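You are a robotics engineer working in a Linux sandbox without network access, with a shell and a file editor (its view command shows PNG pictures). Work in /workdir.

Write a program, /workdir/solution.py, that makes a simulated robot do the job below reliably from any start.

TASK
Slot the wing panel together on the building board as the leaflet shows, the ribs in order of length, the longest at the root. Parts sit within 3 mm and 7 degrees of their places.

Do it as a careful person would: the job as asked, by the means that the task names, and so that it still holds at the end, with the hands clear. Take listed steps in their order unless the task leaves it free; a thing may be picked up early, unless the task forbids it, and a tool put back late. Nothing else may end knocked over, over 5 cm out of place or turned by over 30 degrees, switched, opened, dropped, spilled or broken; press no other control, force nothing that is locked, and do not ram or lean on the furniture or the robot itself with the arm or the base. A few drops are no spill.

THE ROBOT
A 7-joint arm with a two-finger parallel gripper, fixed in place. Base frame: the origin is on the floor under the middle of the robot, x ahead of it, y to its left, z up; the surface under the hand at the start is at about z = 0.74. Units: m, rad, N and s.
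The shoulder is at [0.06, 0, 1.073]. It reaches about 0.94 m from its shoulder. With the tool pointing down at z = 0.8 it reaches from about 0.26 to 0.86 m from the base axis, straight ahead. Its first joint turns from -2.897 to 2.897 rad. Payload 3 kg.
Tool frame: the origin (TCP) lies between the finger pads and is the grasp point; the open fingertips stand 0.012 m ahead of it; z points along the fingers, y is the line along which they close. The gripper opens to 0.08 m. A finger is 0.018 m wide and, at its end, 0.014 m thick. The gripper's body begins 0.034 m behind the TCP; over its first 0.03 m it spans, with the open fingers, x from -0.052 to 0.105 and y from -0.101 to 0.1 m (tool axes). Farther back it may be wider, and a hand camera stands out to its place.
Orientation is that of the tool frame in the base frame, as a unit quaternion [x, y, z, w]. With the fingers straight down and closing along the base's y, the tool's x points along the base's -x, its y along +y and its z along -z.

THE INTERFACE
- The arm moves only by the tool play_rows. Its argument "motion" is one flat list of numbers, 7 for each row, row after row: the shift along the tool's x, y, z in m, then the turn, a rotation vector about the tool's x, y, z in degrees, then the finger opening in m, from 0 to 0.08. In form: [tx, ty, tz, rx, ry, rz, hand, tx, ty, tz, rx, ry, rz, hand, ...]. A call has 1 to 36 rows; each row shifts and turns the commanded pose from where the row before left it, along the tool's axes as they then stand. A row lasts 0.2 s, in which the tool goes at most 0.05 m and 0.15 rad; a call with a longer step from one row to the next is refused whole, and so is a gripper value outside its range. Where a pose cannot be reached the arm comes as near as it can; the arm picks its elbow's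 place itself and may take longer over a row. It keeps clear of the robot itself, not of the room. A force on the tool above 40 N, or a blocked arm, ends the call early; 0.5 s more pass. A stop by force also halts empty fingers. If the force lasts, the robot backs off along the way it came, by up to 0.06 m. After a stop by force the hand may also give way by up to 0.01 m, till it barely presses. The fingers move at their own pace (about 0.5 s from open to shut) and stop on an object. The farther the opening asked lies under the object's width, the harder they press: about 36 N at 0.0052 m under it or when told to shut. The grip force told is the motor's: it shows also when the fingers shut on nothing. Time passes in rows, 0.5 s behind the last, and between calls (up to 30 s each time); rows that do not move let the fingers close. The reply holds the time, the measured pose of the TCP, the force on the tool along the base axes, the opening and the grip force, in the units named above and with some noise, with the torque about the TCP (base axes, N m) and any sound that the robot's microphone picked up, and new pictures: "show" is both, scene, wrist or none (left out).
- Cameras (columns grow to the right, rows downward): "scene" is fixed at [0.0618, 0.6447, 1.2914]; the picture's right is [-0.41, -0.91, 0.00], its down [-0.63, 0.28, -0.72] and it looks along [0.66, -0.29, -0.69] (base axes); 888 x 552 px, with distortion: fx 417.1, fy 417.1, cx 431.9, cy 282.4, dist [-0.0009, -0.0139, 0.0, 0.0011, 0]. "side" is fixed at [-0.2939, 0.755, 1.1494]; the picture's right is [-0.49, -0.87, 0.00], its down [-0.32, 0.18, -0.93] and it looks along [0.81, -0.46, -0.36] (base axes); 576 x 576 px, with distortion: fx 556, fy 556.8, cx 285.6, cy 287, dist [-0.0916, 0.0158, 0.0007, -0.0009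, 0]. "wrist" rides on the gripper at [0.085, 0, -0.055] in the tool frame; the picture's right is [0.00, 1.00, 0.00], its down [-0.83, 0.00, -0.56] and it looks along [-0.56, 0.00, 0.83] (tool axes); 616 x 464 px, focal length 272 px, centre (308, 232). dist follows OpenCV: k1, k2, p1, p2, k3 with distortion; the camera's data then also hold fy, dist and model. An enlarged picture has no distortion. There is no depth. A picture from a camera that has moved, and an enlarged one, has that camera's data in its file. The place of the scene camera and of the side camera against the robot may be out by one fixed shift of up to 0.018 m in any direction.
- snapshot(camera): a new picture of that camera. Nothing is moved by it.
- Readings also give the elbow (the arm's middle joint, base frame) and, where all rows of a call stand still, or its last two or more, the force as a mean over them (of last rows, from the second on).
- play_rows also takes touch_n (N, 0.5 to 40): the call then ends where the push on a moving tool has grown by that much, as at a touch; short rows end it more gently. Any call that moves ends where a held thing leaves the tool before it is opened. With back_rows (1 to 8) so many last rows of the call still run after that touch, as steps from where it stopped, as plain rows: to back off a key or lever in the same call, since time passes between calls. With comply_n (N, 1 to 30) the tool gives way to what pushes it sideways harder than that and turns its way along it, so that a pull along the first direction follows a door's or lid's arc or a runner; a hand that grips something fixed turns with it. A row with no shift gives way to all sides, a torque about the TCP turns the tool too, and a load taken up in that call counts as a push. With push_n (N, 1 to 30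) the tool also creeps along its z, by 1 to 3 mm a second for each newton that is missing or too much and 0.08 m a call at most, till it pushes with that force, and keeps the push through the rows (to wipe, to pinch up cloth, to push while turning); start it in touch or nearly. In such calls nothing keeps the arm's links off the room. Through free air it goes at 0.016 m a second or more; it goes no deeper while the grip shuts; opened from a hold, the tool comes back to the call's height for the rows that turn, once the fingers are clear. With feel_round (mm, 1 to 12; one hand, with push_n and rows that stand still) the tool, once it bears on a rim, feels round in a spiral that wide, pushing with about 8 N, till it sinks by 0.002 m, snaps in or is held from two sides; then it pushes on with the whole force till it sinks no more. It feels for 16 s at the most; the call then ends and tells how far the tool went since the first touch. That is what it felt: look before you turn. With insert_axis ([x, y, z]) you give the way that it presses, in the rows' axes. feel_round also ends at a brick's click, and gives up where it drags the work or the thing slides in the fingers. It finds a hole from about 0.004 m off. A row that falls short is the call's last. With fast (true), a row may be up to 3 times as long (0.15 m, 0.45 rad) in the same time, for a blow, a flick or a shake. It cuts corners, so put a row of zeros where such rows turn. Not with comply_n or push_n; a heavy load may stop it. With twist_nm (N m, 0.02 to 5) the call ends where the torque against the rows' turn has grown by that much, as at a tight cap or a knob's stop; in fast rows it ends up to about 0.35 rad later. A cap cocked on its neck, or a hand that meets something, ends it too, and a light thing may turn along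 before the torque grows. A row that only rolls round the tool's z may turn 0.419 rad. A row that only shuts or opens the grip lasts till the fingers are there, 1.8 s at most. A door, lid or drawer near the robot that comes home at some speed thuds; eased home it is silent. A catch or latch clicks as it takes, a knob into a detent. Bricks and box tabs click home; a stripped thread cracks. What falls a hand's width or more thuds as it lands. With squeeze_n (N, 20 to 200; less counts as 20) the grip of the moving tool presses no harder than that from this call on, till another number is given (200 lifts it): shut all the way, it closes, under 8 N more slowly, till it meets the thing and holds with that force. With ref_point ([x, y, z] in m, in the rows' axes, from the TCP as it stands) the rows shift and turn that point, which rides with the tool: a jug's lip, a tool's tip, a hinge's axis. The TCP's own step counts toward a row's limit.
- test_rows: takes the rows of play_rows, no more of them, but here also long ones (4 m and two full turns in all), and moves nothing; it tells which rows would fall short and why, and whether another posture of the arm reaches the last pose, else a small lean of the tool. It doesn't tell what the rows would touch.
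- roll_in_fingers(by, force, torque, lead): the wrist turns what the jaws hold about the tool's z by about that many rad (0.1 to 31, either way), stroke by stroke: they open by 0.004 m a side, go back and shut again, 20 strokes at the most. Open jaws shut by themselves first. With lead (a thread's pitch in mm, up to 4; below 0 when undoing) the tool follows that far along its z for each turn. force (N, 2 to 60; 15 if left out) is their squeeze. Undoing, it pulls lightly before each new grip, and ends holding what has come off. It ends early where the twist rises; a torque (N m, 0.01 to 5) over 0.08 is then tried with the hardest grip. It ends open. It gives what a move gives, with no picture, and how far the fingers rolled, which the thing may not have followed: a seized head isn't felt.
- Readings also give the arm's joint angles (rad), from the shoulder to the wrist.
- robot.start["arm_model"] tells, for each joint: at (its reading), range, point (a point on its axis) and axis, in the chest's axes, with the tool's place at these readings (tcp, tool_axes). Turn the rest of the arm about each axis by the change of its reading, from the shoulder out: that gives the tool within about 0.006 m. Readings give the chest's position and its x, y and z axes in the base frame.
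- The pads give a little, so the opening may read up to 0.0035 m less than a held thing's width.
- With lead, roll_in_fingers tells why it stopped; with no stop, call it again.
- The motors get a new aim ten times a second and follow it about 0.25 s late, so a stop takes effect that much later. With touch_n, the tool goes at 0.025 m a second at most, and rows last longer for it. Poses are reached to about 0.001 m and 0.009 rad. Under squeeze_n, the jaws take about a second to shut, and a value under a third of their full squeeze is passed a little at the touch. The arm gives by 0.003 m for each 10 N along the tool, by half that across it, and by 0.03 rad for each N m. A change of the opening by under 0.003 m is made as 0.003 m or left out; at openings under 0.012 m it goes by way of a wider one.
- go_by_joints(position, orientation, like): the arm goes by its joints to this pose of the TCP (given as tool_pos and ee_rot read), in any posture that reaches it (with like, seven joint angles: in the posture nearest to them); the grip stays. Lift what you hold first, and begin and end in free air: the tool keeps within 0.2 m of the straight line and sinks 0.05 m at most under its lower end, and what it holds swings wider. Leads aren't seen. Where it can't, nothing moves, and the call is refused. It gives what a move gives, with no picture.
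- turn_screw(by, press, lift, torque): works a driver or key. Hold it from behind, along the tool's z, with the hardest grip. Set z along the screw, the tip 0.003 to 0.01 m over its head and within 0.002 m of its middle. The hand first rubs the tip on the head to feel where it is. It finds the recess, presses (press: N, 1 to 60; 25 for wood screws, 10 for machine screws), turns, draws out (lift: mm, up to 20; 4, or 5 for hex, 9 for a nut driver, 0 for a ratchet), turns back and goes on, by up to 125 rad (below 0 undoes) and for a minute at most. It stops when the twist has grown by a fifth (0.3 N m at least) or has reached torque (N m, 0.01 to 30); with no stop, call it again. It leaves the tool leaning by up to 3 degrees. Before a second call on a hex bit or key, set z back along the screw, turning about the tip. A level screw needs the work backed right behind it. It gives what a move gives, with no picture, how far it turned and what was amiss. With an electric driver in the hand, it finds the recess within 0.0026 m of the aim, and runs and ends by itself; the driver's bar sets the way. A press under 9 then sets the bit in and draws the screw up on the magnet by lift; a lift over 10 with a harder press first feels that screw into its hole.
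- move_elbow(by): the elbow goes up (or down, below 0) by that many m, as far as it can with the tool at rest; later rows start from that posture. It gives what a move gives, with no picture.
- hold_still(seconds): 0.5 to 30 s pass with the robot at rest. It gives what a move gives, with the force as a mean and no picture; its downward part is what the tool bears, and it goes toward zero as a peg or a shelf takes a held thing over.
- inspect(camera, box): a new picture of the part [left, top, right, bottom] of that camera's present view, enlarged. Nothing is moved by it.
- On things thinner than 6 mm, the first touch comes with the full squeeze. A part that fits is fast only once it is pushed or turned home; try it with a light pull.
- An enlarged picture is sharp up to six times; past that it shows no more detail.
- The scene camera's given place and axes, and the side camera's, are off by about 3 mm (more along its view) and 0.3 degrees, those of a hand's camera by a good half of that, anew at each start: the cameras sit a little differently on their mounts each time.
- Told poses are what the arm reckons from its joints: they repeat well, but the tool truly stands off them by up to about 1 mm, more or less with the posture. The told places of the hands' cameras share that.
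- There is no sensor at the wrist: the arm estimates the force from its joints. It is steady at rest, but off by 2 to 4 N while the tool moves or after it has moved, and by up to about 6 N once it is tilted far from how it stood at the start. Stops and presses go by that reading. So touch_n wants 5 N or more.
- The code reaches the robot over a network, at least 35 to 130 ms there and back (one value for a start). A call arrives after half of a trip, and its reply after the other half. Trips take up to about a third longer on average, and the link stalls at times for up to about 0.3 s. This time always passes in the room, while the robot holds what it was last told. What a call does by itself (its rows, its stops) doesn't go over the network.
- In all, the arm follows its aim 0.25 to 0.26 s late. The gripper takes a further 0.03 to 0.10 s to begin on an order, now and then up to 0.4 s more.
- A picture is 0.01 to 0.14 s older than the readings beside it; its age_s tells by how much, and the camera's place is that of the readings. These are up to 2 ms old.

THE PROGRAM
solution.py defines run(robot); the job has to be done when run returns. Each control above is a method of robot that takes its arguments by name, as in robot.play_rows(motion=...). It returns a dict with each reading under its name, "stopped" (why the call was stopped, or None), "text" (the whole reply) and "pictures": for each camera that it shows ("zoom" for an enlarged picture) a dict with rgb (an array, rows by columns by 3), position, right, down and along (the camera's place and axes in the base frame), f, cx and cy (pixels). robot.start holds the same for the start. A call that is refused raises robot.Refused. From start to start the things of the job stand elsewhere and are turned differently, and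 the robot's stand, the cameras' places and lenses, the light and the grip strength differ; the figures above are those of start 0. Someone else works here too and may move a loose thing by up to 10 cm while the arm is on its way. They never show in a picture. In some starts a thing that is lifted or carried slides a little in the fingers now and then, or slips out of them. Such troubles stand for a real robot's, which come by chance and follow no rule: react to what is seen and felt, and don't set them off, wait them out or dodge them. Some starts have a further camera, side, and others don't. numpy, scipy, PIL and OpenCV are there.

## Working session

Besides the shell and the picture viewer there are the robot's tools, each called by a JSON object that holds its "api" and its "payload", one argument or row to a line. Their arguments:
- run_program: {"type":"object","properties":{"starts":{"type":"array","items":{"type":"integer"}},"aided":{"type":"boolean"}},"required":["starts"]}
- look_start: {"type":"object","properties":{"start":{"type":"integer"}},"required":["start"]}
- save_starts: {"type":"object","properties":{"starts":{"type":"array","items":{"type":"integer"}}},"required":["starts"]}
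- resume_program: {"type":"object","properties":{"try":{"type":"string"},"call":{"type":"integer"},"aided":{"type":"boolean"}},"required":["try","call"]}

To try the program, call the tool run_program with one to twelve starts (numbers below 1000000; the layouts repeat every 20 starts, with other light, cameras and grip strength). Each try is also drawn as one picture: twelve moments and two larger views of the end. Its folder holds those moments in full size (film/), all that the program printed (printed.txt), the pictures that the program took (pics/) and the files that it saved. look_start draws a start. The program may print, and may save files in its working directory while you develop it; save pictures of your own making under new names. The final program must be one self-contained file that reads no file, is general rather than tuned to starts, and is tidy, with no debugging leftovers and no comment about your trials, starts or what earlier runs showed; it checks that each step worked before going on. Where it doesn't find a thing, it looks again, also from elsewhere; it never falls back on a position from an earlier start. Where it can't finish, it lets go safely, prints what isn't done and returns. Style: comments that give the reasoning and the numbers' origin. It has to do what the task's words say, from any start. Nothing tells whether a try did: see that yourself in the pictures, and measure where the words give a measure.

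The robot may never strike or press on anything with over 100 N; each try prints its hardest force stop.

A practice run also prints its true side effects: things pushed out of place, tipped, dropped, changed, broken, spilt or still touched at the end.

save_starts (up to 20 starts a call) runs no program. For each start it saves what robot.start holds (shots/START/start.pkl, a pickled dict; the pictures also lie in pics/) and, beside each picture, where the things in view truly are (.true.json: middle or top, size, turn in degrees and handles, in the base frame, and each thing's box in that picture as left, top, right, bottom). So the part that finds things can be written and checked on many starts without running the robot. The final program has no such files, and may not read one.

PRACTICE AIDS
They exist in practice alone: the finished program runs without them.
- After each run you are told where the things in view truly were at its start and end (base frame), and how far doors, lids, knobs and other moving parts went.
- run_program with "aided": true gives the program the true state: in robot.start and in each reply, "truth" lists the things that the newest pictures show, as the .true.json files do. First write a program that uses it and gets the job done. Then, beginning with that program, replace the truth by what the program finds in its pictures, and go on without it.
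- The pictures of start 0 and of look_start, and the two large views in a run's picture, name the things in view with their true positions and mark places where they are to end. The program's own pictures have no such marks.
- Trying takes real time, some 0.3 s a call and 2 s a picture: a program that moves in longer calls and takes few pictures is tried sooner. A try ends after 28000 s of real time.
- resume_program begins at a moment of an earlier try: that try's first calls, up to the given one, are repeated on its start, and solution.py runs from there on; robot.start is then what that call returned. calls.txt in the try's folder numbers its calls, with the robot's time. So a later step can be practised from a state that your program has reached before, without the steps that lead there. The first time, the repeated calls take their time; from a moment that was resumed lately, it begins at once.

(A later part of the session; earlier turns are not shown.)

```bash
cd /workdir; cat src/c_shape.py src/d_arm.py
```

```text
TONES = {
    'cream': ((0.06, -0.19, -1.0), (0.04, -0.115, 0.05), (0.035, 0.045)),
    'brown': ((0.25, -0.29, -1.7), (0.23, -0.12, -0.6), (0.06, 0.07)),
    'red': ((0.6, -0.15, -1.75), (0.67, -0.1, -0.7), (0.1, 0.05)),
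    'black': ((0.02, -0.06, -1.8), (-0.01, 0.08, -0.9), (0.07, 0.07)),
    'ply': ((0.19, -0.31, -1.4), (0.115, -0.22, -0.55), (0.045, 0.055)),
    'burnt': ((0.23, -0.17, -1.35), (0.24, -0.17, -0.9), (0.035, 0.04)),
    'navy': ((-0.2, 0.16, -1.85), (-0.11, 0.19, -1.0), (0.11, 0.09)),
    'white': ((0.02, -0.02, -0.4), (0.0, 0.025, 0.15), (0.035, 0.04))}


def likeness(colours, tone):
    shaded, lit, spread = map(np.float32, TONES[tone])
    light = np.clip((colours[..., 2:] - shaded[2]) / (lit[2] - shaded[2]), 0, 1)
    return np.exp(-0.5 * (((colours - shaded - light * (lit - shaded)) / np.float32([*spread, 0.25])) ** 2).sum(-1))


class Shape:
    """A part as samples of its edges and faces. Its x runs along it, y across its thickness, z up."""

    def __init__(self, *plates, solids=()):
        edges, spots = [], []
        for plate in plates:
            self.add_plate(edges, spots, *plate)
        self.points, self.tangents, self.normals, self.convex, self.weights = map(np.array, zip(*edges))
        self.spots, self.spot_normals, self.spot_tones = map(np.array, zip(*spots))
        self.solids = solids
        low, high = self.points.min(0), self.points.max(0)
        self.box = Box(low[0], high[0], low[1], high[1], low[2], high[2])
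        self.middle = (low + high) / 2
        self.radius = norm(high - low) / 2
        self.step = min(np.degrees(2 / self.radius), 10)
        self.crosswise = np.abs(self.tangents[:, 0]) < 0.7
        crosswise_share = self.weights @ self.crosswise / self.weights.sum()
        self.telling = self.weights * np.where(self.crosswise, max(1, 0.25 / crosswise_share), 1)
        self.spot_weights = np.array([1 / np.sum(self.spot_tones == tone) for tone in self.spot_tones])

    @staticmethod
    def add_plate(edges, spots, loops, thickness, face, rim, step):
        """A plate cut to an outline (x, z; anticlockwise) with holes (clockwise)."""
        across = np.array([0.0, 1, 0])
        for loop in loops:
            corners = np.insert(np.array(loop, float), 1, 0, axis=1)
            runs = np.roll(corners, -1, 0) - corners
            outward = np.cross(across, unit(runs))
            for corner, run, normal, before in zip(corners, runs, outward, np.roll(outward, 1, 0)):
                count = int(np.ceil(norm(run) / (step if norm(run) > 20 else min(step, 4))))
                for point in corner + np.outer((np.arange(count) + 0.5) / count, run):
                    weight = min(norm(run) / count, 4)
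                    edges += [(point + side * thickness / 2, unit(run), (normal, side), True, weight)
                              for side in (across, -across)]
                    if norm(run) > 2.5 and loop is loops[0]:
                        spots.append((point, normal, rim))
                if normal @ before < 0.87 and loop is loops[0]:
                    count = max(2, int(thickness / 2.5))
                    edges += [(corner + y * across, across, (normal, before), run @ before < 0, thickness / count)
                              for y in ((np.arange(count) + 0.5) / count - 0.5) * 0.7 * thickness]
        outlines = [np.array(loop, np.float32) for loop in loops]
        (x0, z0), (x1, z1) = outlines[0].min(0), outlines[0].max(0)
        for x, _, z in lattice(spaced(x0 + 2, x1 - 2, 2 * step), [0], spaced(z0, z1, 7)[:-1] + min(3, (z1 - z0) / 2)):
            depths = [cv2.pointPolygonTest(outline, (x, z), True) for outline in outlines]
            if min([depths[0]] + [-depth for depth in depths[1:]]) > 1.8:
                spots += [((x, side[1] * thickness / 2, z), side, face) for side in (across, -across)]

    def unhidden(self, points, view, at, anywhere):
        eye = apply(inv(at), view.place)
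        clear = np.ones(len(points), bool) if anywhere else view.sees(apply(at, points))
        for solid in self.solids:
            clear &= ~solid.hides(eye, points)
        return clear, unit(eye - points)

    def shown_edges(self, view, at, anywhere=False):
        clear, to_eye = self.unhidden(self.points, view, at, anywhere)
        facing = (self.normals * to_eye[:, None]).sum(2) > 0.03
        return clear & np.where(self.convex, facing.any(1), facing.all(1))

    def shown_spots(self, view, at, anywhere=False):
        clear, to_eye = self.unhidden(self.spots, view, at, anywhere)
        return clear & ((self.spot_normals * to_eye).sum(1) > 0.3)


def rectangle(x0, x1, z0, z1):
    return [(x0, z0), (x1, z0), (x1, z1), (x0, z1)]


def strip_shape(width, height, tone):
    return Shape(([rectangle(-165, 165, 0, height)], width, tone, tone, 8))


def spar_shape(height, floor, tone):
    outline = [(-165, 0), (165, 0), (165, height)]
    notches = [(x, 1.85, floor) for x in range(-150, 151, 50)] + [(-75, 7.15, 11), (75, 7.15, 11)]
    for x, half, low in sorted(notches, reverse=True):
        side = [(half + 1.3, height), (half, height - 2), (half, low)]
        outline += [(x + dx, z) for dx, z in side] + [(x - dx, z) for dx, z in side[::-1]]
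    return Shape(([outline + [(-165, height)]], 3, tone, tone, 8))


def rib_height(x, tail):
    return 27 - 19 * (x / tail) ** 1.7


def rib_shape(tail):
    outline = [(-41.7, 0)]
    for x, depth in ((0, 9.2), (36, 7.2)):
        outline += [(x - 3, 0), (x - 1.85, 1.8), (x - 1.85, depth), (x + 1.85, depth), (x + 1.85, 1.8), (x + 3, 0)]
    outline += [(tail, 0)] + [(x, rib_height(x, tail)) for x in spaced(4.5, tail, 9)[::-1]]
    outline += [(3.35, 25.4), (3.35, 21.2), (-3.35, 21.2), (-3.35, 25.4), (-4.5, 26.8), (-12, 25.6), (-17, 24.2),
                (-22, 22.3), (-27, 19.6), (-30, 17.2), (-31.7, 14), (-31.7, 4), (-41.7, 4)]
    holes = [(-17, 12.1, 5.4), (18, 13.2, 7.5)]
    holes += [(x, rib_height(x, tail) / 2 - 0.15, 0.27 * rib_height(x, tail)) for x in (51, 68, 85) if x < tail - 10]
    angles = np.radians(np.arange(0, -360, -30))
    rings = [np.c_[x + r * 1.03 * np.cos(angles), z + r * 1.03 * np.sin(angles)] for x, z, r in holes]
    return Shape(([outline, *rings], 3, 'ply', 'burnt', 4))


def servo_shape():
    half = [(14, 0), (14, 10), (21, 10), (21, 12), (14, 12), (14, 24)]
    return Shape(([half + [(-x, z) for x, z in half[::-1]]], 13, 'navy', 'navy', 2.5),
                 ([rectangle(-2, 16, 27.8, 29.6)], 5, 'white', 'white', 2.5),
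                 solids=[Box(-13.7, 13.7, -6.2, 6.2, 0.3, 23.7), Box(-20.7, 20.7, -6.2, 6.2, 10.3, 11.7),
                         Box(-1.8, 15.8, -2.3, 2.3, 28, 29.4)])


def edge_offsets(view, shape, at, reach):
    """For each shown edge sample: its point, the way across it, how far off the nearest edge in the picture is,
    and how clear that edge is (0 to 1)."""
    shown = shape.shown_edges(view, at)
    points, tangents = apply(at, shape.points[shown]), shape.tangents[shown] @ at[:3, :3].T
    across = unit(np.cross(tangents, points - view.place))
    if not len(points):
        return shown, points, across, np.zeros(0), np.zeros(0)
    offsets = np.linspace(-2 * reach, 2 * reach, 25)
    normals = unit(view.project(points + tangents) - view.project(points))[:, None, ::-1] * (1, -1)
    tensor = sample(view.tensor, view.project(points[:, None] + offsets[:, None] * across[:, None]))
    strength = view.edge_strength(tensor, normals)
    before, middle, after = strength[:, :-2], strength[:, 1:-1], strength[:, 2:]
    peaks = offsets[1:-1] + (offsets[1] - offsets[0]) / 2 * (after - before) / np.maximum(2 * middle - before - after, 1e-6)
    clarity = np.where((middle > before) & (middle >= after), middle ** 2 / (middle ** 2 + 1), 0)
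    best = np.arange(len(points)), np.argmax(clarity * np.exp(-0.5 * (peaks / reach) ** 2), axis=1)
    return shown, points, across, np.where(clarity[best] > 0, peaks[best], 0), clarity[best]


def refine(shape, views, at, spread, reaches=(1.5, 1.2, 1.0, 0.8, 0.6, 0.5, 0.4)):
    """Moves the shape onto the edges in the pictures. spread tells how far it may be from the given pose: along
    its x, y and z (mm) and about them (degrees)."""
    stiffness = 1 / np.r_[spread[:3], np.radians(spread[3:])] ** 2
    centre = pose(shape.middle)
    moved = np.zeros(6)
    for reach in reaches:
        normal, pull = np.diag(stiffness), -stiffness * moved
        for view in views:
            shown, points, across, offsets, clarity = edge_offsets(view, shape, at, reach)
            weights = shape.weights[shown] * clarity ** 2 * np.exp(-0.5 * (offsets / reach) ** 2) / (0.1 + reach ** 2)
            across = across @ at[:3, :3]
            slopes = np.c_[across, np.cross(shape.points[shown] - shape.middle, across)]
            normal += slopes.T @ (weights[:, None] * slopes)
            pull += slopes.T @ (weights * offsets)
        step = np.linalg.solve(normal, pull)
        moved += step
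        at = at @ centre @ nudge(step) @ inv(centre)
    return at


def agreement(shape, views, at, least=0.7):
    """How well edges and colours in the pictures bear out this pose: two shares from 0 to 1."""
    edges, tones = np.array([0, 1e-9]), {}
    for view in views:
        shown, _, _, offsets, clarity = edge_offsets(view, shape, at, 0.5)
        weights = shape.telling[shown]
        due = max(weights.sum(), least * shape.telling @ shape.shown_edges(view, at, anywhere=True))
        edges += weights @ (clarity * np.exp(-0.5 * (offsets / 0.45) ** 2)), due
        shown = shape.shown_spots(view, at)
        for tone in set(shape.spot_tones[shown]):
            spots = apply(at, shape.spots[shown & (shape.spot_tones == tone)])
            tones.setdefault(tone, []).extend(likeness(sample(view.colours, view.project(spots[None])), tone)[0])
    colours = np.prod([np.mean(seen) ** (1 / len(tones)) for seen in tones.values()]) if tones else 0
    return edges[0] / edges[1], colours


def verdict(edges, colours):
    """One score from both shares: colour counts half, and without it the edges are something else's."""
    return (edges + colours / 2) * np.minimum(1, colours / 0.2)


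class Sweep:
    """A view's edge and colour maps, laid onto level planes over an area. Moving a shape about in the area then
    only shifts the maps, so that all its places can be scored at once."""

    CELL = 1.5

    def __init__(self, view, area, half, margin):
        self.view, self.area = view, area
        self.half = np.ceil(np.array(half) / self.CELL).astype(int)
        self.margin = int(margin / self.CELL) + 2
        self.ranges = [self.CELL * np.arange(-n - self.margin, n + self.margin + 1) for n in self.half]
        self.blur = max(0.5, 0.6 * view.focal / norm(view.place - area[:3, 3]))
        self.maps, self.planes, self.layers = {}, {}, {}

    def map(self, kind):
        """kind is a tone, or the direction of an edge's normal in eighths of a half turn."""
        if kind not in self.maps:
            if kind in TONES:
                image = likeness(self.view.colours, kind)
            else:
                strength = self.view.edge_strength(self.view.tensor, np.float32(direction(22.5 * kind)))
                image = strength ** 2 / (strength ** 2 + 2)
            self.maps[kind] = np.uint8(100 * cv2.GaussianBlur(np.float32(image), (0, 0), self.blur))
        return self.maps[kind]

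    def layer(self, level, kind):
        if level not in self.planes:
            points = apply(self.area, lattice(*self.ranges, [level * self.CELL]))
            self.planes[level] = np.float32(self.view.project(points)).reshape(len(self.ranges[0]), -1, 2)
        if (level, kind) not in self.layers:
            self.layers[level, kind] = sample(self.map(kind), self.planes[level])
        return self.layers[level, kind]

    def rate(self, shape, at, total):
        """The verdict on 100 points of the shape's edges and 50 of its faces. total(points, kinds) adds up the
        maps of those kinds at those points."""
        def some(weights, count):
            return np.searchsorted(np.cumsum(weights), (np.arange(count) + 0.5) / count * weights.sum())

        edges = some(shape.shown_edges(self.view, at, anywhere=True) * shape.telling, 100)
        spots = some(shape.shown_spots(self.view, at, anywhere=True) * shape.spot_weights, 50)
        points = apply(at, shape.points[edges])
        runs = self.view.project(points + shape.tangents[edges] @ at[:3, :3].T) - self.view.project(points)
        kinds = np.rint((bearing(runs.T) + 90) / 22.5).astype(int) % 8
        tones, colours = set(shape.spot_tones[spots].tolist()), 1
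        for tone in tones:
            points = shape.spots[spots][shape.spot_tones[spots] == tone]
            colours *= np.float32(total(points, [tone] * len(points))) / (100 * len(points))
        return verdict(np.float32(total(shape.points[edges], kinds.tolist())) / 100 ** 2, colours ** (1 / len(tones)))

    def scores(self, shape, at):
        """The score of the shape at every shift of this pose over the area."""
        def total(points, kinds):
            rows, columns = 2 * self.half + 1
            sums = np.zeros((rows, columns), np.uint16)
            cells = np.rint(apply(inv(self.area) @ at, points) / self.CELL).astype(int) + (self.margin, self.margin, 0)
            for (row, column, level), kind in zip(cells.tolist(), kinds):
                sums += self.layer(level, kind)[row:row + rows, column:column + columns]
            return sums

        return self.rate(shape, at, total)

    def scores_of(self, shape, at, poses):
        """The scores of the shape at many poses near this one."""
        def total(points, kinds):
            pixels = self.view.project(points @ poses[:, :3, :3].transpose(0, 2, 1) + poses[:, None, :3, 3])
            return sum(sample(self.map(kind), pixels[:, [k == kind for k in kinds]]).sum(1) for kind in set(kinds))

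        return self.rate(shape, at, total)


def search(shape, sweeps, starts, count):
    """The best few places for a shape in the sweeps' area. Each start is a pose with the shape's middle over the
    area's middle."""
    best = which = 0
    for index, start in enumerate(starts):
        scores = sum(sweep.scores(shape, start) for sweep in sweeps)
        which = np.where(scores > best, index, which)
        best = np.maximum(best, scores)
    peaks = np.argwhere(best == cv2.dilate(best, np.ones((7, 7))))
    peaks = peaks[np.argsort(-best[tuple(peaks.T)])[:count]]
    area, half = sweeps[0].area, sweeps[0].half
    return [shifted(starts[which[tuple(peak)]], area[:3, :2] @ (Sweep.CELL * (peak - half))) for peak in peaks]


def in_depth(shape, sweeps, at, eye):
    """The best of the poses that look much like this one from the eye: nearer or farther, with the ends swung
    along the line of sight, and rolled."""
    middle = apply(at, shape.middle)
    ray = unit(middle - eye)
    depth, swing, roll = lattice(np.arange(-24, 25, 2), shape.step * np.arange(-14, 15, 1.4), np.arange(-20, 21, 10)).T
    turns = (Rotation.from_rotvec(np.outer(swing, unit(np.cross(ray, at[:3, 0]))), degrees=True)
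             * Rotation.from_rotvec(np.outer(roll, at[:3, 0]), degrees=True))
    poses = np.tile(at, (len(depth), 1, 1))
    poses[:, :3, :3] = turns.as_matrix() @ at[:3, :3]
    poses[:, :3, 3] = middle + np.outer(depth, ray) - poses[:, :3, :3] @ shape.middle
    return poses[np.argmax(sum(sweep.scores_of(shape, at, poses) for sweep in sweeps))]


DOWN = pose(pitch=180)
HAND = np.vstack([Box(-52, 35, -101, 101, -110, -34).skin(15), Box(35, 110, -25, 25, -80, -34).skin(15),
                  Box(-60, 60, -60, 60, -300, -110).skin(40)])
FINGER_SKIN = np.vstack([box.skin(4.5 if box.high[2] > 0 else 7) for box in finger_boxes(0)[:3]])


def tool_pose(place, heading, pitch=0.0, roll=0.0):
    """The tool with its fingers down and its camera looking towards the heading."""
    return pose(place, heading, pitch, roll) @ DOWN


def finger_points(opening):
    one = FINGER_SKIN + (0, opening / 2, 0)
    return np.vstack([one, one * (1, -1, 1)])


def clearance(points, boxes):
    return min((box.distance(points).min() for box in boxes), default=np.inf)


class Arm:
    """Moves the tool to poses given in the board frame."""

    def __init__(self, robot):
        self.robot = robot
        self.reply = robot.start
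        self.opening = 80.0
        self.board = np.eye(4)
        self.aim = self.told()
        model = robot.start['arm_model']
        points = 1000 * np.array(model['point'])
        self.shoulder_in_base = 1000 * np.array(robot.start['chest position']) + points[1]
        self.span = norm(points[3] - points[1]) + norm(points[5] - points[3])
        to_wrist = (points[5] - 1000 * np.array(model['tcp']))
        axis = np.array(model['axis'][6])
        self.wrist_back = abs(to_wrist @ axis)
        self.wrist_aside = norm(np.cross(to_wrist, axis))

    def told(self):
        matrix = pose(1000 * np.array(self.reply['tool_pos']))
        matrix[:3, :3] = Rotation.from_quat(self.reply['ee_rot']).as_matrix()
        return matrix

    @property
    def tool(self):
        return inv(self.board) @ self.told()

    @property
    def shoulder(self):
        return apply(inv(self.board), self.shoulder_in_base)

    @property
    def width(self):
        return 1000 * self.reply['grip_width']

    def numbers(self, tool):
        """Place, heading, pitch and roll, with the heading on the side that the last joint can reach."""
        heading, pitch, roll = Rotation.from_matrix((tool @ DOWN)[:3, :3]).as_euler('ZYX', degrees=True)
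        middle = self.easy_heading(tool[:3, 3])
        return np.array([*tool[:3, 3], middle + (heading - middle + 180) % 360 - 180, pitch, roll])

    def easy_heading(self, place):
        return bearing(place - self.shoulder) + 45

    def twist(self, tool):
        return self.numbers(tool)[3] - self.easy_heading(tool[:3, 3])

    def slack(self, tool):
        """How many mm the arm could still stretch at this pose."""
        axis = tool[:3, 2]
        out = tool[:3, 3] - self.wrist_back * axis - self.shoulder
        return self.span - norm(out - self.wrist_aside * unit(out - axis * (out @ axis)))

    def reaches(self, tool, spare=10):
        wrist = tool[:3, 3] - self.wrist_back * tool[:3, 2]
        return self.slack(tool) > spare and abs(self.twist(tool)) < 150 and norm((wrist - self.shoulder)[:2]) > 250

    def play(self, rows, **options):
        for first in range(0, len(rows), 36):
            motion = [float(value) for row in rows[first:first + 36] for value in row]
            self.reply = self.robot.play_rows(motion=motion, **options)
            if self.reply['stopped']:
                return False
        return True

    def rest(self, count):
        return [[0] * 6 + [self.opening / 1000]] * count

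    def path(self, goals, step):
        """Poses from the present aim through the goals, each at most step mm and 7 degrees from the last."""
        poses, start = [], self.numbers(inv(self.board) @ self.aim)
        for goal in map(self.numbers, goals):
            count = int(max(norm(goal[:3] - start[:3]) / step, np.abs(goal[3:] - start[3:]).sum() / 7)) + 1
            poses += [tool_pose(n[:3], *n[3:]) for n in np.linspace(start, goal, count + 1)[1:]]
            start = goal
        return poses

    def go(self, *goals, step=40.0, still=0, **options):
        """Moves through the goals; False if the move was stopped."""
        rows, last = [], inv(self.board) @ self.aim
        for tool in self.path(goals, step):
            move = inv(last) @ tool
            turn = Rotation.from_matrix(move[:3, :3]).as_rotvec(degrees=True)
            rows.append([*move[:3, 3] / 1000, *turn, self.opening / 1000])
            last = tool
        done = self.play(rows + self.rest(still), **options)
        self.aim = self.board @ last
        done = done and norm(self.tool[:3, 3] - last[:3, 3]) < 4
        self.trim(0.4 if done else 1.0)
        return done

    def trim(self, share):
        error = inv(self.aim) @ self.told()
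        self.aim = self.aim @ nudge(share * np.r_[error[:3, 3], Rotation.from_matrix(error[:3, :3]).as_rotvec()])

    def grip(self, opening):
        self.opening = opening
        for _ in range(3):
            if self.play(self.rest(3)):
                return
            self.trim(1.0)

    def raise_elbow(self):
        if abs(self.reply['joint angles'][2]) > 0.25:
            self.reply = self.robot.move_elbow(by=0.2)
            self.trim(1.0)
```

```bash
cd /workdir; cat src/e_parts.py
```

```text
class Grip:
    """A way to hold a part: the fingertips' pose in the part's frame, and the width between the pads."""

    def __init__(self, tips, width, cost, by_edges=False):
        self.at = tips @ pose((0, 0, -TIP))
        self.width, self.cost, self.by_edges = width, cost, by_edges


PITCHES = (0, -8, 8, -15, 15, -22, -30, -40)


def tips_over(spot, heading, pitch):
    """The fingertips with their lowest corner at the spot's height."""
    return raised(tool_pose(spot, heading, pitch), 9 * abs(np.sin(np.radians(pitch))))


def face_grips(width, spots, heading=0):
    """Grips at these (x, fingertip height, cost), with the hand either way round and leaning along the pads."""
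    return [Grip(tips_over((x, 0, z), heading + flip, pitch), width, cost + abs(pitch) / 8)
            for x, z, cost in spots for flip in (0, 180) for pitch in PITCHES]


def edge_grips(spots):
    """Grips on a 3 mm plate that lies on either face, at these (x, the plate's height there, cost)."""
    return [Grip(pose((x, 0, height / 2), roll=roll) @ tips_over((0, 0, -1.5), flip, pitch), height,
                 cost + abs(pitch) / 8, by_edges=True)
            for x, height, cost in spots for roll in (90, -90) for flip in (0, 180) for pitch in PITCHES[:5]]


def round_grips(width, height, heading, cost):
    """Grips from every side of the line along which the pads close."""
    return [Grip(tool_pose((0, 0, height), heading + flip, pitch) @ pose((0, 0, depth)), width, cost - depth / 2)
            for flip in (0, 180) for pitch in range(0, 360, 10) for depth in (5, 1.5)]


class Part:
    def __init__(self, name, shape, target, grips, side, yaws=(0,), rolls=(0,), sure=0.75):
        self.name, self.shape, self.target, self.grips, self.side = name, shape, target, grips, side
        self.goals = [target @ pose(yaw=yaw) for yaw in yaws]
        self.rolls = [pose(shape.middle, roll=roll) @ pose(-shape.middle) for roll in rolls]
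        self.sure = sure
        self.family = [self]
        self.at = None
        self.dropped = self.placed = False

    @property
    def middle(self):
        return apply(self.at, self.shape.middle)

    def right_way_up(self, at):
        return max((at @ roll for roll in self.rolls), key=lambda at: at[2, 2])

    def obstacles(self):
        at = self.target if self.placed else self.at
        return [box.placed(at) for box in self.shape.solids or [self.shape.box]]

    def misfit(self):
        """How far the part is from its place: sideways at its middle, in height at its worst corner, in degrees."""
        if self.at is None:
            return np.full(3, np.inf)
        goal = max(self.goals, key=lambda goal: goal[:3, 0] @ self.at[:3, 0])
        corners = self.shape.box.corners() * (1, 0, 1)
        errors = apply(self.at, corners) - apply(goal, corners)
        angle = Rotation.from_matrix((inv(goal) @ self.at)[:3, :3]).magnitude()
        return np.array([norm(errors.mean(0)[:2]), np.abs(errors[:, 2]).max(), np.degrees(angle)])

    def seated(self, limits=(1.8, 1.6, 6)):
        return bool((self.misfit() < limits).all())


def kit():
    """The parts in the order of the leaflet's steps."""
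    along = [(x, abs(x) / 30 + max(0, abs(x) - 75) / 5) for x in (0, 25, -25, 50, -50, 75, -75, 100, -100, 140, -140)]

    def strip(name, shape, place, yaw, tip, rolls):
        grips = face_grips(2 * shape.box.high[1], [(x, tip, cost) for x, cost in along])
        return Part(name, shape, pose(place, yaw), grips, -1, (0, 180), rolls, sure=0.8)

    def spar(name, shape, place, tip):
        spots = [(x, z, cost + extra) for x, cost in along for z, extra in ((tip, 0), (10.5, 6))]
        grips = face_grips(3, spots) + edge_grips([(x, shape.box.high[2], abs(x) / 30) for x in (25, -25, 0, 100, -100)])
        return Part(name, shape, pose(place), grips, -1, (0, 180), sure=0.66)

    def rib(k):
        tail = 110.4 - 7.03 * k
        grips = face_grips(3, [(18, 11, 0), (18, 14, 3), (-16, 12, 5), (52, 9, 5)])
        grips += edge_grips([(0, 27, 0), (-14, 26.5, 3)] + [(x, rib_height(x - 9, tail), x / 9) for x in (18, 34, 52)])
        return Part(f'rib {k + 1}', rib_shape(tail), pose((50 * k - 150, 0.2, 0), 90), grips, 1)

    def servo(k):
        grips = face_grips(13, [(0, 13, 0)]) + face_grips(28, [(0, 13, 2), (0, 18, 6)], 90)
        grips += round_grips(42, 11, 90, 14) + round_grips(13, 14, 0, 14)
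        return Part(f'servo {k + 1}', servo_shape(), pose((150 * k - 75, 18, 1), 90), grips, 0)

    ribs = [rib(k) for k in range(7)]
    for part in ribs:
        part.family = ribs
    return [strip('trailing edge', strip_shape(16, 8, 'cream'), (0, 98.8, 0), -8, 0.5, (0, 180)),
            spar('brown spar', spar_shape(19, 9, 'brown'), (0, 0, 0), 5),
            spar('pale spar', spar_shape(15, 7, 'cream'), (0, 35.9, 0), 4),
            *ribs, servo(0), servo(1),
            strip('leading edge', strip_shape(10, 10, 'red'), (0, -36.6, 3.8), 0, 0, (0, 90, 180, 270)),
            strip('carbon spar', strip_shape(6, 6, 'black'), (0, 0.2, 20.8), 0, -0.3, (0, 90, 180, 270))]


def centred(shape, place, yaw, pitch=0.0, roll=0.0):
    return pose(place, yaw, pitch, roll) @ pose(-shape.middle)


def resting(shape, place, floor, yaw, pitch=0.0, roll=0.0):
    """The shape turned like this, with its middle over the place and its lowest point on the floor."""
    at = centred(shape, (place[0], place[1], 0), yaw, pitch, roll)
    return raised(at, floor - shape.box.placed(at).corners()[:, 2].min())


def fit(shape, views, at):
    """The score and the refined pose; nothing lies in the table."""
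    at = refine(shape, views, at, (5, 5, 3, 2, 2, 5))
    sunk = apply(at, shape.points)[:, 2].min() < TABLE - 4
    return 0 if sunk else verdict(*agreement(shape, views, at)), at


def sightings(part, views, poses):
    """(score, pose, part) wherever the part shows near these poses; of the ribs, the length that fits best."""
    found = []
    for start in poses:
        score, at = fit(part.shape, views, start)
        if score > 0.5 and not any(np.abs(at - seen).max() < 0.5 for _, seen, _ in found):
            rivals = [(*fit(other.shape, views, at), other) for other in part.family if other is not part]
            found.append(max([(score, at, part), *rivals], key=lambda sighting: sighting[0]))
    return found


def standing(part, sweeps, yaws, rolls=(0,)):
    """Sightings of the part level on the table, a rack or the board, or of a strip with one end off its rack."""
    shape, found = part.shape, []
    rests = [(TABLE, 0), (-3, 0), (0, 0)] + [(TABLE, tilt) for tilt in (-1.7, 1.7) if shape.radius > 100]
    for roll in rolls:
        starts = [resting(shape, sweeps[0].area[:2, 3], floor, yaw, tilt, roll) for yaw in yaws for floor, tilt in rests]
        found += search(shape, sweeps, starts, 6)
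    return sightings(part, [sweep.view for sweep in sweeps], found)


def tumbled(part, sweeps, yaws):
    """Sightings of a part that may lie in any way. Each view alone tells where it could be in that picture; both
    together then tell how far off and how slanted."""
    shape, middle = part.shape, sweeps[0].area[:2, 3]
    rolls = (0, 30, -30, 90) if len(part.rolls) > 1 else range(-120, 121, 30)
    turns = [(pitch * shape.step, roll) for pitch in (0, -6, 6) for roll in rolls]
    starts = [centred(shape, (*middle, height), yaw, *turn) for yaw in yaws for height in (-3, 18) for turn in turns]
    poses = []
    for sweep in sweeps:
        for at in search(shape, [sweep], starts, 12):
            poses.append(in_depth(shape, sweeps, in_depth(shape, sweeps, at, sweep.view.place), sweep.view.place))
    return sightings(part, [sweep.view for sweep in sweeps], poses)
```

```bash
cd /workdir; cat src/f_job.py
```

```text
CAMERA = pose((85, 0, -55)) @ pose(yaw=90, roll=-34.2)
STATIONS = [Box(-length, length, -width, width, TABLE, 25, pose((x, y, 0), yaw)) for x, y, yaw, length, width in (
    (-320, 95, 90, 205, 130), (0, 215, 0, 200, 75), (315, 195, 90, 100, 115), (315, -10, 90, 120, 115), (0, -95, 0, 200, 75))]
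GROUND = [Box(-900, 900, -900, 900, -90, TABLE - 2), Box(*BOARD.limits[:4], -90, -2)]
WALL = Box(520, 900, -900, 900, -90, 900)
CARRY = 72
EDGES = (pose((0, BOARD.low[1], 0)), pose((0, BOARD.high[1], 0), 180))


class Unfinished(Exception):
    """The job can't go on."""


def camera_at(place, heading, pitch=0.0):
    tool = tool_pose(place, heading, pitch)
    return shifted(tool, -tool[:3, :3] @ CAMERA[:3, 3])


class Job:
    def __init__(self, robot):
        self.robot = robot
        self.arm = Arm(robot)
        self.mount = Mount(CAMERA)
        self.lens = View(robot.start['pictures']['wrist'])
        self.parts = kit()
        self.leaflet = Box(-400, 400, 0, 60, 0, 300, pose((0, 240, TABLE), roll=-26))
        self.load = np.zeros((0, 3))

    def room(self, tool):
        """How far the hand and its load are from the leaflet and the wall."""
        points = np.vstack([HAND, finger_points(self.arm.opening), self.load])
        return clearance(apply(tool, points), (self.leaflet, WALL))

    def travel(self, goal):
        arm = self.arm
        ends = [raised(tool, max(0, CARRY - tool[2, 3])) for tool in (arm.tool, goal)]
        drawn_in = [shifted(tool, np.minimum((330, 40, np.inf) - tool[:3, 3], 0)) for tool in ends]
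        ways = [[ends[0], *via, ends[1], goal] for via in ([], drawn_in[:1], drawn_in[1:], drawn_in)]
        wanted = min(15, *(self.room(tool) - 1 for tool in ends))
        way = next((way for way in ways if all(self.room(tool) > wanted for tool in arm.path(way[:-1], 40)[1:])), ways[-1])
        return arm.go(*way, still=1)

    def picture(self, box=None):
        if box is None:
            picture = self.robot.snapshot(camera='wrist')['pictures']['wrist']
        else:
            picture = self.robot.inspect(camera='wrist', box=box)['pictures']['zoom']
        view = View(picture, self.arm.told()[:3, 3])
        view.at = inv(self.arm.board) @ self.mount.camera(view)
        view.prepare(self.mount.white, self.arm.tool, self.arm.width)
        return view

    def pixels(self, tool, points):
        self.lens.at = tool @ CAMERA
        return self.lens.project(points)

    def viewpoints(self, region):
        """Two tool poses that show the region whole, from near by, broadside and from well apart."""
        corners = region.corners()
        middle = corners.mean(0)
        options = []
        for turn in range(0, 360, 15):
            heading = bearing(region.at[:3, 0]) + turn
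            for tilt in (35, 24, 12):
                ray = pose(yaw=heading, pitch=90 - tilt)[:3, 0]
                for distance in range(220, 480, 25):
                    eye = middle - distance * ray
                    tool = camera_at(eye, heading)
                    pixels = self.pixels(tool, corners)
                    if self.lens.inside(pixels).all() and pixels[:, 1].max() < 1.35 * self.lens.centre[1]:
                        if self.arm.reaches(tool, 25) and self.room(tool) > 30 and eye[1] < 300:
                            end_on = np.cos(np.radians(turn)) ** 2
                            options.append((distance / 250 + 2 * end_on + abs(self.arm.twist(tool)) / 900, ray, tool))
                            break
        if not options:
            return []
        costs, rays, tools = map(np.array, zip(*options))
        apart = np.minimum(norm(rays - rays[:, None], axis=2), 1.05)
        pair = np.unravel_index(np.argmin(costs + costs[:, None] - 3 * apart), apart.shape)
        now = self.arm.numbers(self.arm.tool)[3]
        return sorted(tools[list(pair)], key=lambda tool: abs(self.arm.numbers(tool)[3] - now))

    def look(self, region):
        views = []
        if self.arm.tool[2, 3] < CARRY - 5:
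            self.arm.go(raised(self.arm.tool, CARRY - self.arm.tool[2, 3]))
        self.arm.opening = 80
        for tool in self.viewpoints(region):
            self.travel(tool)
            self.arm.raise_elbow()
            pixels = np.clip(self.pixels(self.arm.tool, region.corners()), 0, self.lens.rgb.shape[1::-1])
            views.append(self.picture([int(value) for value in (*pixels.min(0), *pixels.max(0))]))
        return views

    def find_board(self):
        arm = self.arm
        views = [View(self.robot.start['pictures'][camera]) for camera in ('wrist', 'scene')]
        for azimuth in (0, 50, -50, None):
            arm.board = rough_board(views, arm.shoulder_in_base)
            arm.go(camera_at((0, -60, 360), 90), still=2)
            view = self.picture()
            view.at = view.told
            arm.board, lines = self.mount.calibrate([view], rough_board([view], arm.shoulder_in_base))
            if lines > 90:
                return
            if azimuth is not None:
                arm.board = np.eye(4)
                arm.go(tool_pose(400 * direction(azimuth) + (0, 0, BOARD_HEIGHT + 350), azimuth), still=2)
                views = [self.picture()]
        raise Unfinished('the building board was not found')

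    def calibrate(self):
        views = []
        for place, heading, pitch in (((0, -60, 300), 90, 0), ((-300, -80, 300), 90, 0), ((-200, 30, 220), 0, 0),
                                      ((-100, -67, 115), 90, 0), ((100, -67, 115), 90, 0), ((200, 30, 220), 180, 0),
                                      ((300, -80, 300), 90, 0), ((0, 20, 260), 90, 28)):
            tool = camera_at(place, heading, pitch)
            if self.arm.reaches(tool) and self.travel(tool):
                views.append(self.picture())
        self.arm.board, lines = self.mount.calibrate(views, self.arm.board)
        if lines < 400:
            raise Unfinished('the plan on the board could not be measured')

    def find_leaflet(self):
        for x in (0, 100, -100):
            self.travel(camera_at((x, 70, 320), 90))
            foot = leaflet_foot(self.picture())
            if foot is not None:
                self.leaflet = Box(-230, 230, 0, 60, 0, 300, foot @ pose(roll=-26))
                return

    def others(self, part):
        return [other for other in self.parts if other is not part and other.at is not None]

    def best(self, part, found):
        """The score and pose of the best sighting of this part that isn't just another part."""
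        for score, at, seen in sorted(found, key=lambda sighting: -sighting[0]):
            points = apply(at, part.shape.points)
            if seen is part and all(np.mean(other.shape.box.placed(other.at).distance(points) < 1) < 0.5
                                    for other in self.others(part)):
                return score, part.right_way_up(at)
        return 0, None

    def sweeps(self, region, half, margin):
        middle = region.corners().mean(0)
        area = pose(middle * (1, 1, 0), bearing(region.at[:3, 0]))
        return [Sweep(view, area, half, margin) for view in self.look(region)]

    def survey(self):
        found = []
        for station in STATIONS:
            wanted = [part for part in self.parts if part.side in (0, np.sign(station.at[0, 3]))]
            sweeps = self.sweeps(station, station.high[:2], max(part.shape.radius for part in wanted))
            for part in wanted if sweeps else ():
                found += standing(part, sweeps, np.arange(*((80, 100) if part.side else (0, 360)), part.shape.step))
        for score, at, seen in sorted(found, key=lambda sighting: -sighting[0]):
            for part in self.parts:
                if part.at is None and (part is seen or part.side == seen.side == 0):
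                    part.at = self.best(part, [(score, at, part)])[1]

    def around(self, part, margin):
        """The box round the part, level and along it, with this margin."""
        frame = pose(part.middle * (1, 1, 0), bearing(part.at[:3, 0]))
        corners = apply(inv(frame), part.shape.box.placed(part.at).corners())
        low, high = corners.min(0) - (margin, margin, 2), corners.max(0) + (margin, margin, 8)
        return Box(*np.c_[low, high].ravel(), frame)

    def look_closely(self, part, again=True):
        """Looks at the part where it is thought to be; returns the best score and pose."""
        shape = part.shape
        sweeps = self.sweeps(self.around(part, 18), (max(14, 0.65 * shape.radius), 14), shape.radius)
        if not sweeps:
            return 0, None
        views = [sweep.view for sweep in sweeps]
        yaw, pitch, roll = Rotation.from_matrix(part.at[:3, :3]).as_euler('ZYX', degrees=True)
        starts = [centred(shape, part.middle + (0, 0, up), yaw + turn * shape.step, pitch + tilt * shape.step, roll)
                  for turn in range(-4, 5) for up, tilt in ((0, 0), (3, 0), (-3, 0), (7, 0), (3, 2), (3, -2))]
        poses = search(shape, sweeps, starts, 3)
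        poses += [in_depth(shape, sweeps, at, sweep.view.place)
                  for sweep in sweeps for at in search(shape, [sweep], starts[::6], 2)]
        score, at = self.best(part, sightings(part, views, poses))
        if again and at is not None and norm(apply(at, shape.middle) - part.middle) > 15:
            part.at = at
            return self.look_closely(part, again=False)
        return score, at

    def look_widely(self, part, region, half, yaws):
        """Looks for the part in any pose, then closely at the best guess; returns the score and pose."""
        sweeps = self.sweeps(region, half, part.shape.radius)
        if not sweeps:
            return 0, None
        every_yaw = np.arange(0, 360 / len(part.goals), part.shape.step)
        score, at = self.best(part, standing(part, sweeps, every_yaw, (0, 90, -90)) + tumbled(part, sweeps, yaws))
        if at is None:
            return 0, None
        part.at = at
        return self.look_closely(part)

    def searches(self, part):
        """Results of ever wider looks for the part."""
        step, last = part.shape.step, np.zeros(3)
        every_yaw = np.arange(0, 360 / len(part.goals), 1.5 * step)
        if part.at is not None:
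            last, yaw = part.middle, bearing(part.at[:3, 0])
            near, wide = self.around(part, 55), self.around(part, 110)
            if not part.dropped:
                yield self.look_closely(part)
            yield self.look_widely(part, near, (55, 55), yaw + 1.5 * step * np.arange(-14, 15))
            yield self.look_widely(part, wide, (110, 110), every_yaw)
        for station in sorted([*STATIONS, BOARD], key=lambda station: station.distance(last)):
            yield self.look_widely(part, station, (station.high - station.low)[:2] / 2, every_yaw)

    def find(self, part):
        best, part_at = 0.8 * part.sure, None
        for tries, (score, at) in enumerate(self.searches(part)):
            if score > best:
                best, part_at = score, at
            if best > part.sure * (1 - 0.04 * tries) and part_at is not None:
                break
        part.at, part.dropped = part_at, False
        if part.at is None:
            raise Unfinished(f'the {part.name} was not found')

    def tool_for(self, at, grip):
        """The tool's pose for this grip on a part that lies so, or None if the hand would lie on its side."""
        tool = at @ grip.at
        numbers = self.arm.numbers(tool)
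        if tool[2, 2] > -0.55 or abs(numbers[5]) > (50 if grip.by_edges else 46 if grip.width in (6, 10) else 36):
            return None
        return tool_pose(numbers[:3], *numbers[3:5], np.clip(numbers[5], -22, 22) if grip.by_edges else 0)

    def obstacles(self, part):
        return [box for other in self.others(part) for box in other.obstacles()]

    def finger_gap(self, tool, grip, obstacles):
        """The room beside the fingers when they stand 1 mm off the part."""
        near = [box for box in obstacles if box.distance(tool[:3, 3]) < 70]
        return clearance(apply(tool, finger_points(grip.width + 2)), [*near, self.leaflet])

    def awkwardness(self, tool, grip, obstacles):
        arm = self.arm
        if not arm.reaches(tool) or clearance(apply(tool, finger_points(grip.width + 5)), GROUND) < 0.5:
            return np.inf
        near = [box for box in obstacles if box.distance(tool[:3, 3]) < 130]
        hand = clearance(apply(tool, HAND), [*near, *GROUND, self.leaflet, WALL])
        gap = self.finger_gap(tool, grip, near)
        if hand < 4 or gap < 0.5:
            return np.inf
        return (2 * max(0, 4 - gap) + max(0, 15 - hand) / 3 + max(0, 40 - arm.slack(tool)) / 6
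                + max(0, abs(arm.twist(tool)) - 90) / 20)

    def plan(self, part, goals):
        """The best grip and goal, or None."""
        obstacles = self.obstacles(part)
        best, choice = np.inf, None
        for grip in sorted(part.grips, key=lambda grip: grip.cost):
            if grip.cost >= best:
                break
            pick = self.tool_for(part.at, grip)
            if pick is None:
                continue
            cost = grip.cost + self.awkwardness(pick, grip, obstacles)
            for goal in goals if cost < best else ():
                put = goal @ grip.at
                turn = abs(self.arm.numbers(put)[3] - self.arm.numbers(pick)[3])
                total = cost + turn / 200 + self.awkwardness(put, grip, obstacles)
                if total < best:
                    best, choice = total, (grip, goal)
        return choice

    def holds(self, grip):
        return max(1, grip.width - 4) < self.arm.width < grip.width + 2

    def pick(self, part, grip):
        arm = self.arm
        tool = self.tool_for(part.at, grip)
        slant = 26 * abs(tool[:3, 1] @ (part.at @ grip.at)[:3, 2])
        arm.opening = grip.width + min(6 + slant, 2 + self.finger_gap(tool, grip, self.obstacles(part)))
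        if not self.travel(raised(tool, 40)):
            return False
        view = self.picture()
        at = refine(part.shape, [view], part.at, (0.5, 3, 0.5, 0.3, 0.2, 2))
        edges, colours = agreement(part.shape, [view], at, least=0)
        if edges < 0.35 or colours < 0.15:
            return False
        part.at = at
        tool = self.tool_for(at, grip)
        arm.go(raised(tool, 30), tool, step=10, touch_n=10)
        if norm(arm.tool[:3, 3] - tool[:3, 3]) > 0.7:
            arm.go(tool, step=4, touch_n=10)
        if arm.tool[2, 3] > tool[2, 3] + 1.5:
            return False
        if grip.by_edges:
            arm.go(tool @ pose((0, 0, 3)), step=1, touch_n=5)
        arm.grip(0)
        return self.holds(grip)

    def seat(self, tool):
        arm = self.arm
        for push in (8, 12):
            arm.go(raised(tool, -2), step=4, touch_n=push)
            if arm.tool[2, 3] < tool[2, 3] + 1:
                return
        arm.play(arm.rest(3), push_n=12, feel_round=3, insert_axis=[float(v) for v in -arm.tool[2, :3]])
        arm.trim(1.0)
        off = tool[:3, 3] - arm.tool[:3, 3]
        arm.go(shifted(arm.tool, off * (1, 0, 0)), shifted(arm.tool, off * (1, 1, 0)), step=1, touch_n=6)

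    def move(self, part, grip, goal, slot):
        """Takes the part to the goal."""
        arm = self.arm
        if self.pick(part, grip):
            miss = (inv(arm.tool) @ part.at @ grip.at)[:3, 3]
            held = pose(miss * (1, 0, 1)) @ inv(grip.at)
            self.load = apply(held, part.shape.box.skin(20))
            put = goal @ inv(held)
            above = raised(put, max(34 - goal[2, 3], 15))
            arrived = (arm.go(raised(arm.tool, 20), step=10) and self.travel(raised(above, 5)) and arm.go(above)
                       and self.holds(grip))
            if arrived and slot:
                self.seat(put)
            elif self.holds(grip):
                arm.go(put if arrived else raised(arm.tool, -100), step=4, touch_n=8)
            part.dropped = not self.holds(grip)
            part.at = arm.tool @ held
            if part.dropped:
                part.at = raised(part.at, 8 - part.middle[2])
            self.load = np.zeros((0, 3))
        else:
            grip.cost += 3
        if self.holds(grip):
            arm.go(raised(arm.tool, 0.8))
        arm.grip(max(grip.width + 4, 8))
        self.lift()

    def lift(self):
        arm = self.arm
        arm.go(raised(arm.tool, 25), raised(arm.tool, max(30, CARRY - arm.tool[2, 3])), step=15)

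    def free(self, part, poses, margin):
        """Those poses in which the part is this far from all others."""
        obstacles = [self.leaflet, *self.obstacles(part)]
        return [at for at in poses if clearance(apply(at, part.shape.points), obstacles) > margin]

    def bring(self, part, goals, slot=False):
        """Tries to move the part to the handiest of the goals; False if no grip serves for any of them."""
        choice = self.plan(part, goals)
        if choice:
            self.move(part, *choice, slot)
        return bool(choice)

    def park(self, part):
        """Stands the part on a free stretch of mat before or behind the board."""
        long = part.shape.radius > 100
        places = [resting(part.shape, (x, y), TABLE, yaw) for x in (0, -70, 70, -140, 140)
                  for y in ((-110,) if long else (185, -110)) for yaw in ((0, 180) if long else range(0, 360, 90))]
        return self.bring(part, self.free(part, places, 30))

    def shove(self, *spots, across):
        """Leads the lower edge of the closed fingers' side, which faces across, through these spots."""
        arm = self.arm
        heading = min(bearing(across), bearing(-across), key=lambda heading: abs(arm.twist(tool_pose(spots[0], heading))))
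        tools = [tool_pose(spot - 9 * across + (0, 0, TIP), heading) for spot in spots]
        arm.opening = 0
        if self.travel(raised(tools[0], 35)) and arm.go(raised(tools[0], 10), tools[0], step=8, touch_n=8):
            arm.go(*tools[1:], step=1.5, touch_n=12)
            arm.go(shifted(arm.tool, -6 * across + (0, 0, 1)), step=2)
        self.lift()

    def stand_up(self, part):
        """Lays a plate on the board with its lower edge jutting out, and presses that edge down beside the board.
        The plate swings up and is left leaning steeply enough to be gripped by its faces."""
        shape = part.shape
        jut = min(0.47 * shape.box.high[2] - 2, 8.5)
        for edge in EDGES:
            goals = [edge @ pose((x - way * shape.middle[0], -jut, 1.5), 90 - 90 * way, 0, -90 * way)
                     for x in (0, 12, -12, 25, -25, *((100, -100) if shape.radius < 100 else ())) for way in (1, -1)]
            goals = [goal for goal in self.free(part, goals, 2) if self.free(part, [shifted(goal, -15 * edge[:3, 1])], 15)]
            if self.bring(part, goals):
                if abs(apply(inv(edge), part.at[:3, 3])[1] + jut) < 3:
                    self.steepen(part, edge, [(2 - jut, 6), (2 - jut, 1.5), (-6.5, -3), (-6.5, TABLE + 1)])
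                return True
        return False

    def steepen(self, part, edge, path):
        """Leads the fingers along this path (y, z) beside the board's edge, then pushes the plate's foot in."""
        at = inv(edge) @ part.at
        x = apply(at, part.shape.middle / 2)[0]
        self.shove(*apply(edge, [(x, y, z) for y, z in (*path, (-5.5, TABLE + 1))]), across=edge[:3, 1])
        part.at = edge @ pose((at[0, 3], -4, TABLE), roll=-16) @ pose(yaw=0 if at[0, 0] > 0 else 180)

    def prop_up(self, part):
        """Leans a fallen servo against an edge of the board, as far upright as the hand can turn it in one go."""
        for slant in (25, 35, 45):
            foot = pose((0, TABLE * np.tan(np.radians(slant)) - 0.5, TABLE), roll=-slant) @ pose((0, -6.5, 0))
            goals = [edge @ pose((x, 0, 0)) @ foot @ pose(yaw=yaw)
                     for edge in EDGES for x in (25, -25, 75, -75, 125) for yaw in (0, 180)]
            if part.at[2, 2] < np.cos(np.radians(slant + 10)) and self.bring(part, self.free(part, goals, 8)):
                return True
        return False

    def topple(self, part):
        """Tips a strip that stands on its narrow side, by a push near its top towards the roomier side."""
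        across = np.cross(unit(part.at[:3, 0] * (1, 1, 0)), (0, 0, 1))
        obstacles = self.obstacles(part)
        way = max((across, -across), key=lambda way: clearance(part.middle[None] - 25 * way, obstacles))
        self.shove(*(part.middle + (0, 0, 2) + reach * way for reach in (-12, 8)), across=way)
        part.dropped = True
        return True

    def clear_away(self, part, at, margin):
        """Parks a loose part that is within the margin of this pose of the part."""
        for other in self.others(part):
            if not other.placed and clearance(apply(at, part.shape.points), other.obstacles()) < margin:
                self.find(other)
                if self.park(other) or self.set_upright(other):
                    self.find(other)
                    return True
        return False

    def set_upright(self, part):
        if part.at[2, 2] > 0.8:
            return False
        if part.side == 0:
            return self.prop_up(part)
        if len(part.rolls) > 1:
            return self.topple(part)
        for edge in EDGES:
            at = inv(edge) @ part.at
            if -25 < at[1, 3] < -6 and at[2, 3] < TABLE + 3 and min(at[1:3, 2]) > 0.3 and abs(at[0, 0]) > 0.99:
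                self.steepen(part, edge, [(at[1, 3] - 6, TABLE + 1)])
                return True
        return self.stand_up(part)

    def fit_in(self, part):
        for attempt in range(14):
            self.find(part)
            part.placed = part.seated() or attempt > 6 and part.seated((2.6, 2.4, 7))
            if part.placed:
                return
            if not (self.clear_away(part, part.target, 3) or self.bring(part, part.goals, slot=True)
                    or self.park(part) or self.set_upright(part) or self.clear_away(part, part.at, 30)):
                raise Unfinished(f'the {part.name} cannot be gripped where it lies')
        raise Unfinished(f'the {part.name} does not go into its place')

    def build(self):
        self.find_board()
        self.calibrate()
        self.find_leaflet()
        self.survey()
        for part in self.parts:
            self.fit_in(part)
        self.check_panel()

    def check_panel(self):
        views = self.look(Box(-175, 175, -50, 135, 0, 32))
        for part in self.parts:
            if part.at is not None:
                part.sc, part.at = fit(part.shape, views, part.at)


def run(robot):
    job = Job(robot)
    try:
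        job.build()
    except Unfinished as reason:
        print('Not done:', reason)
```

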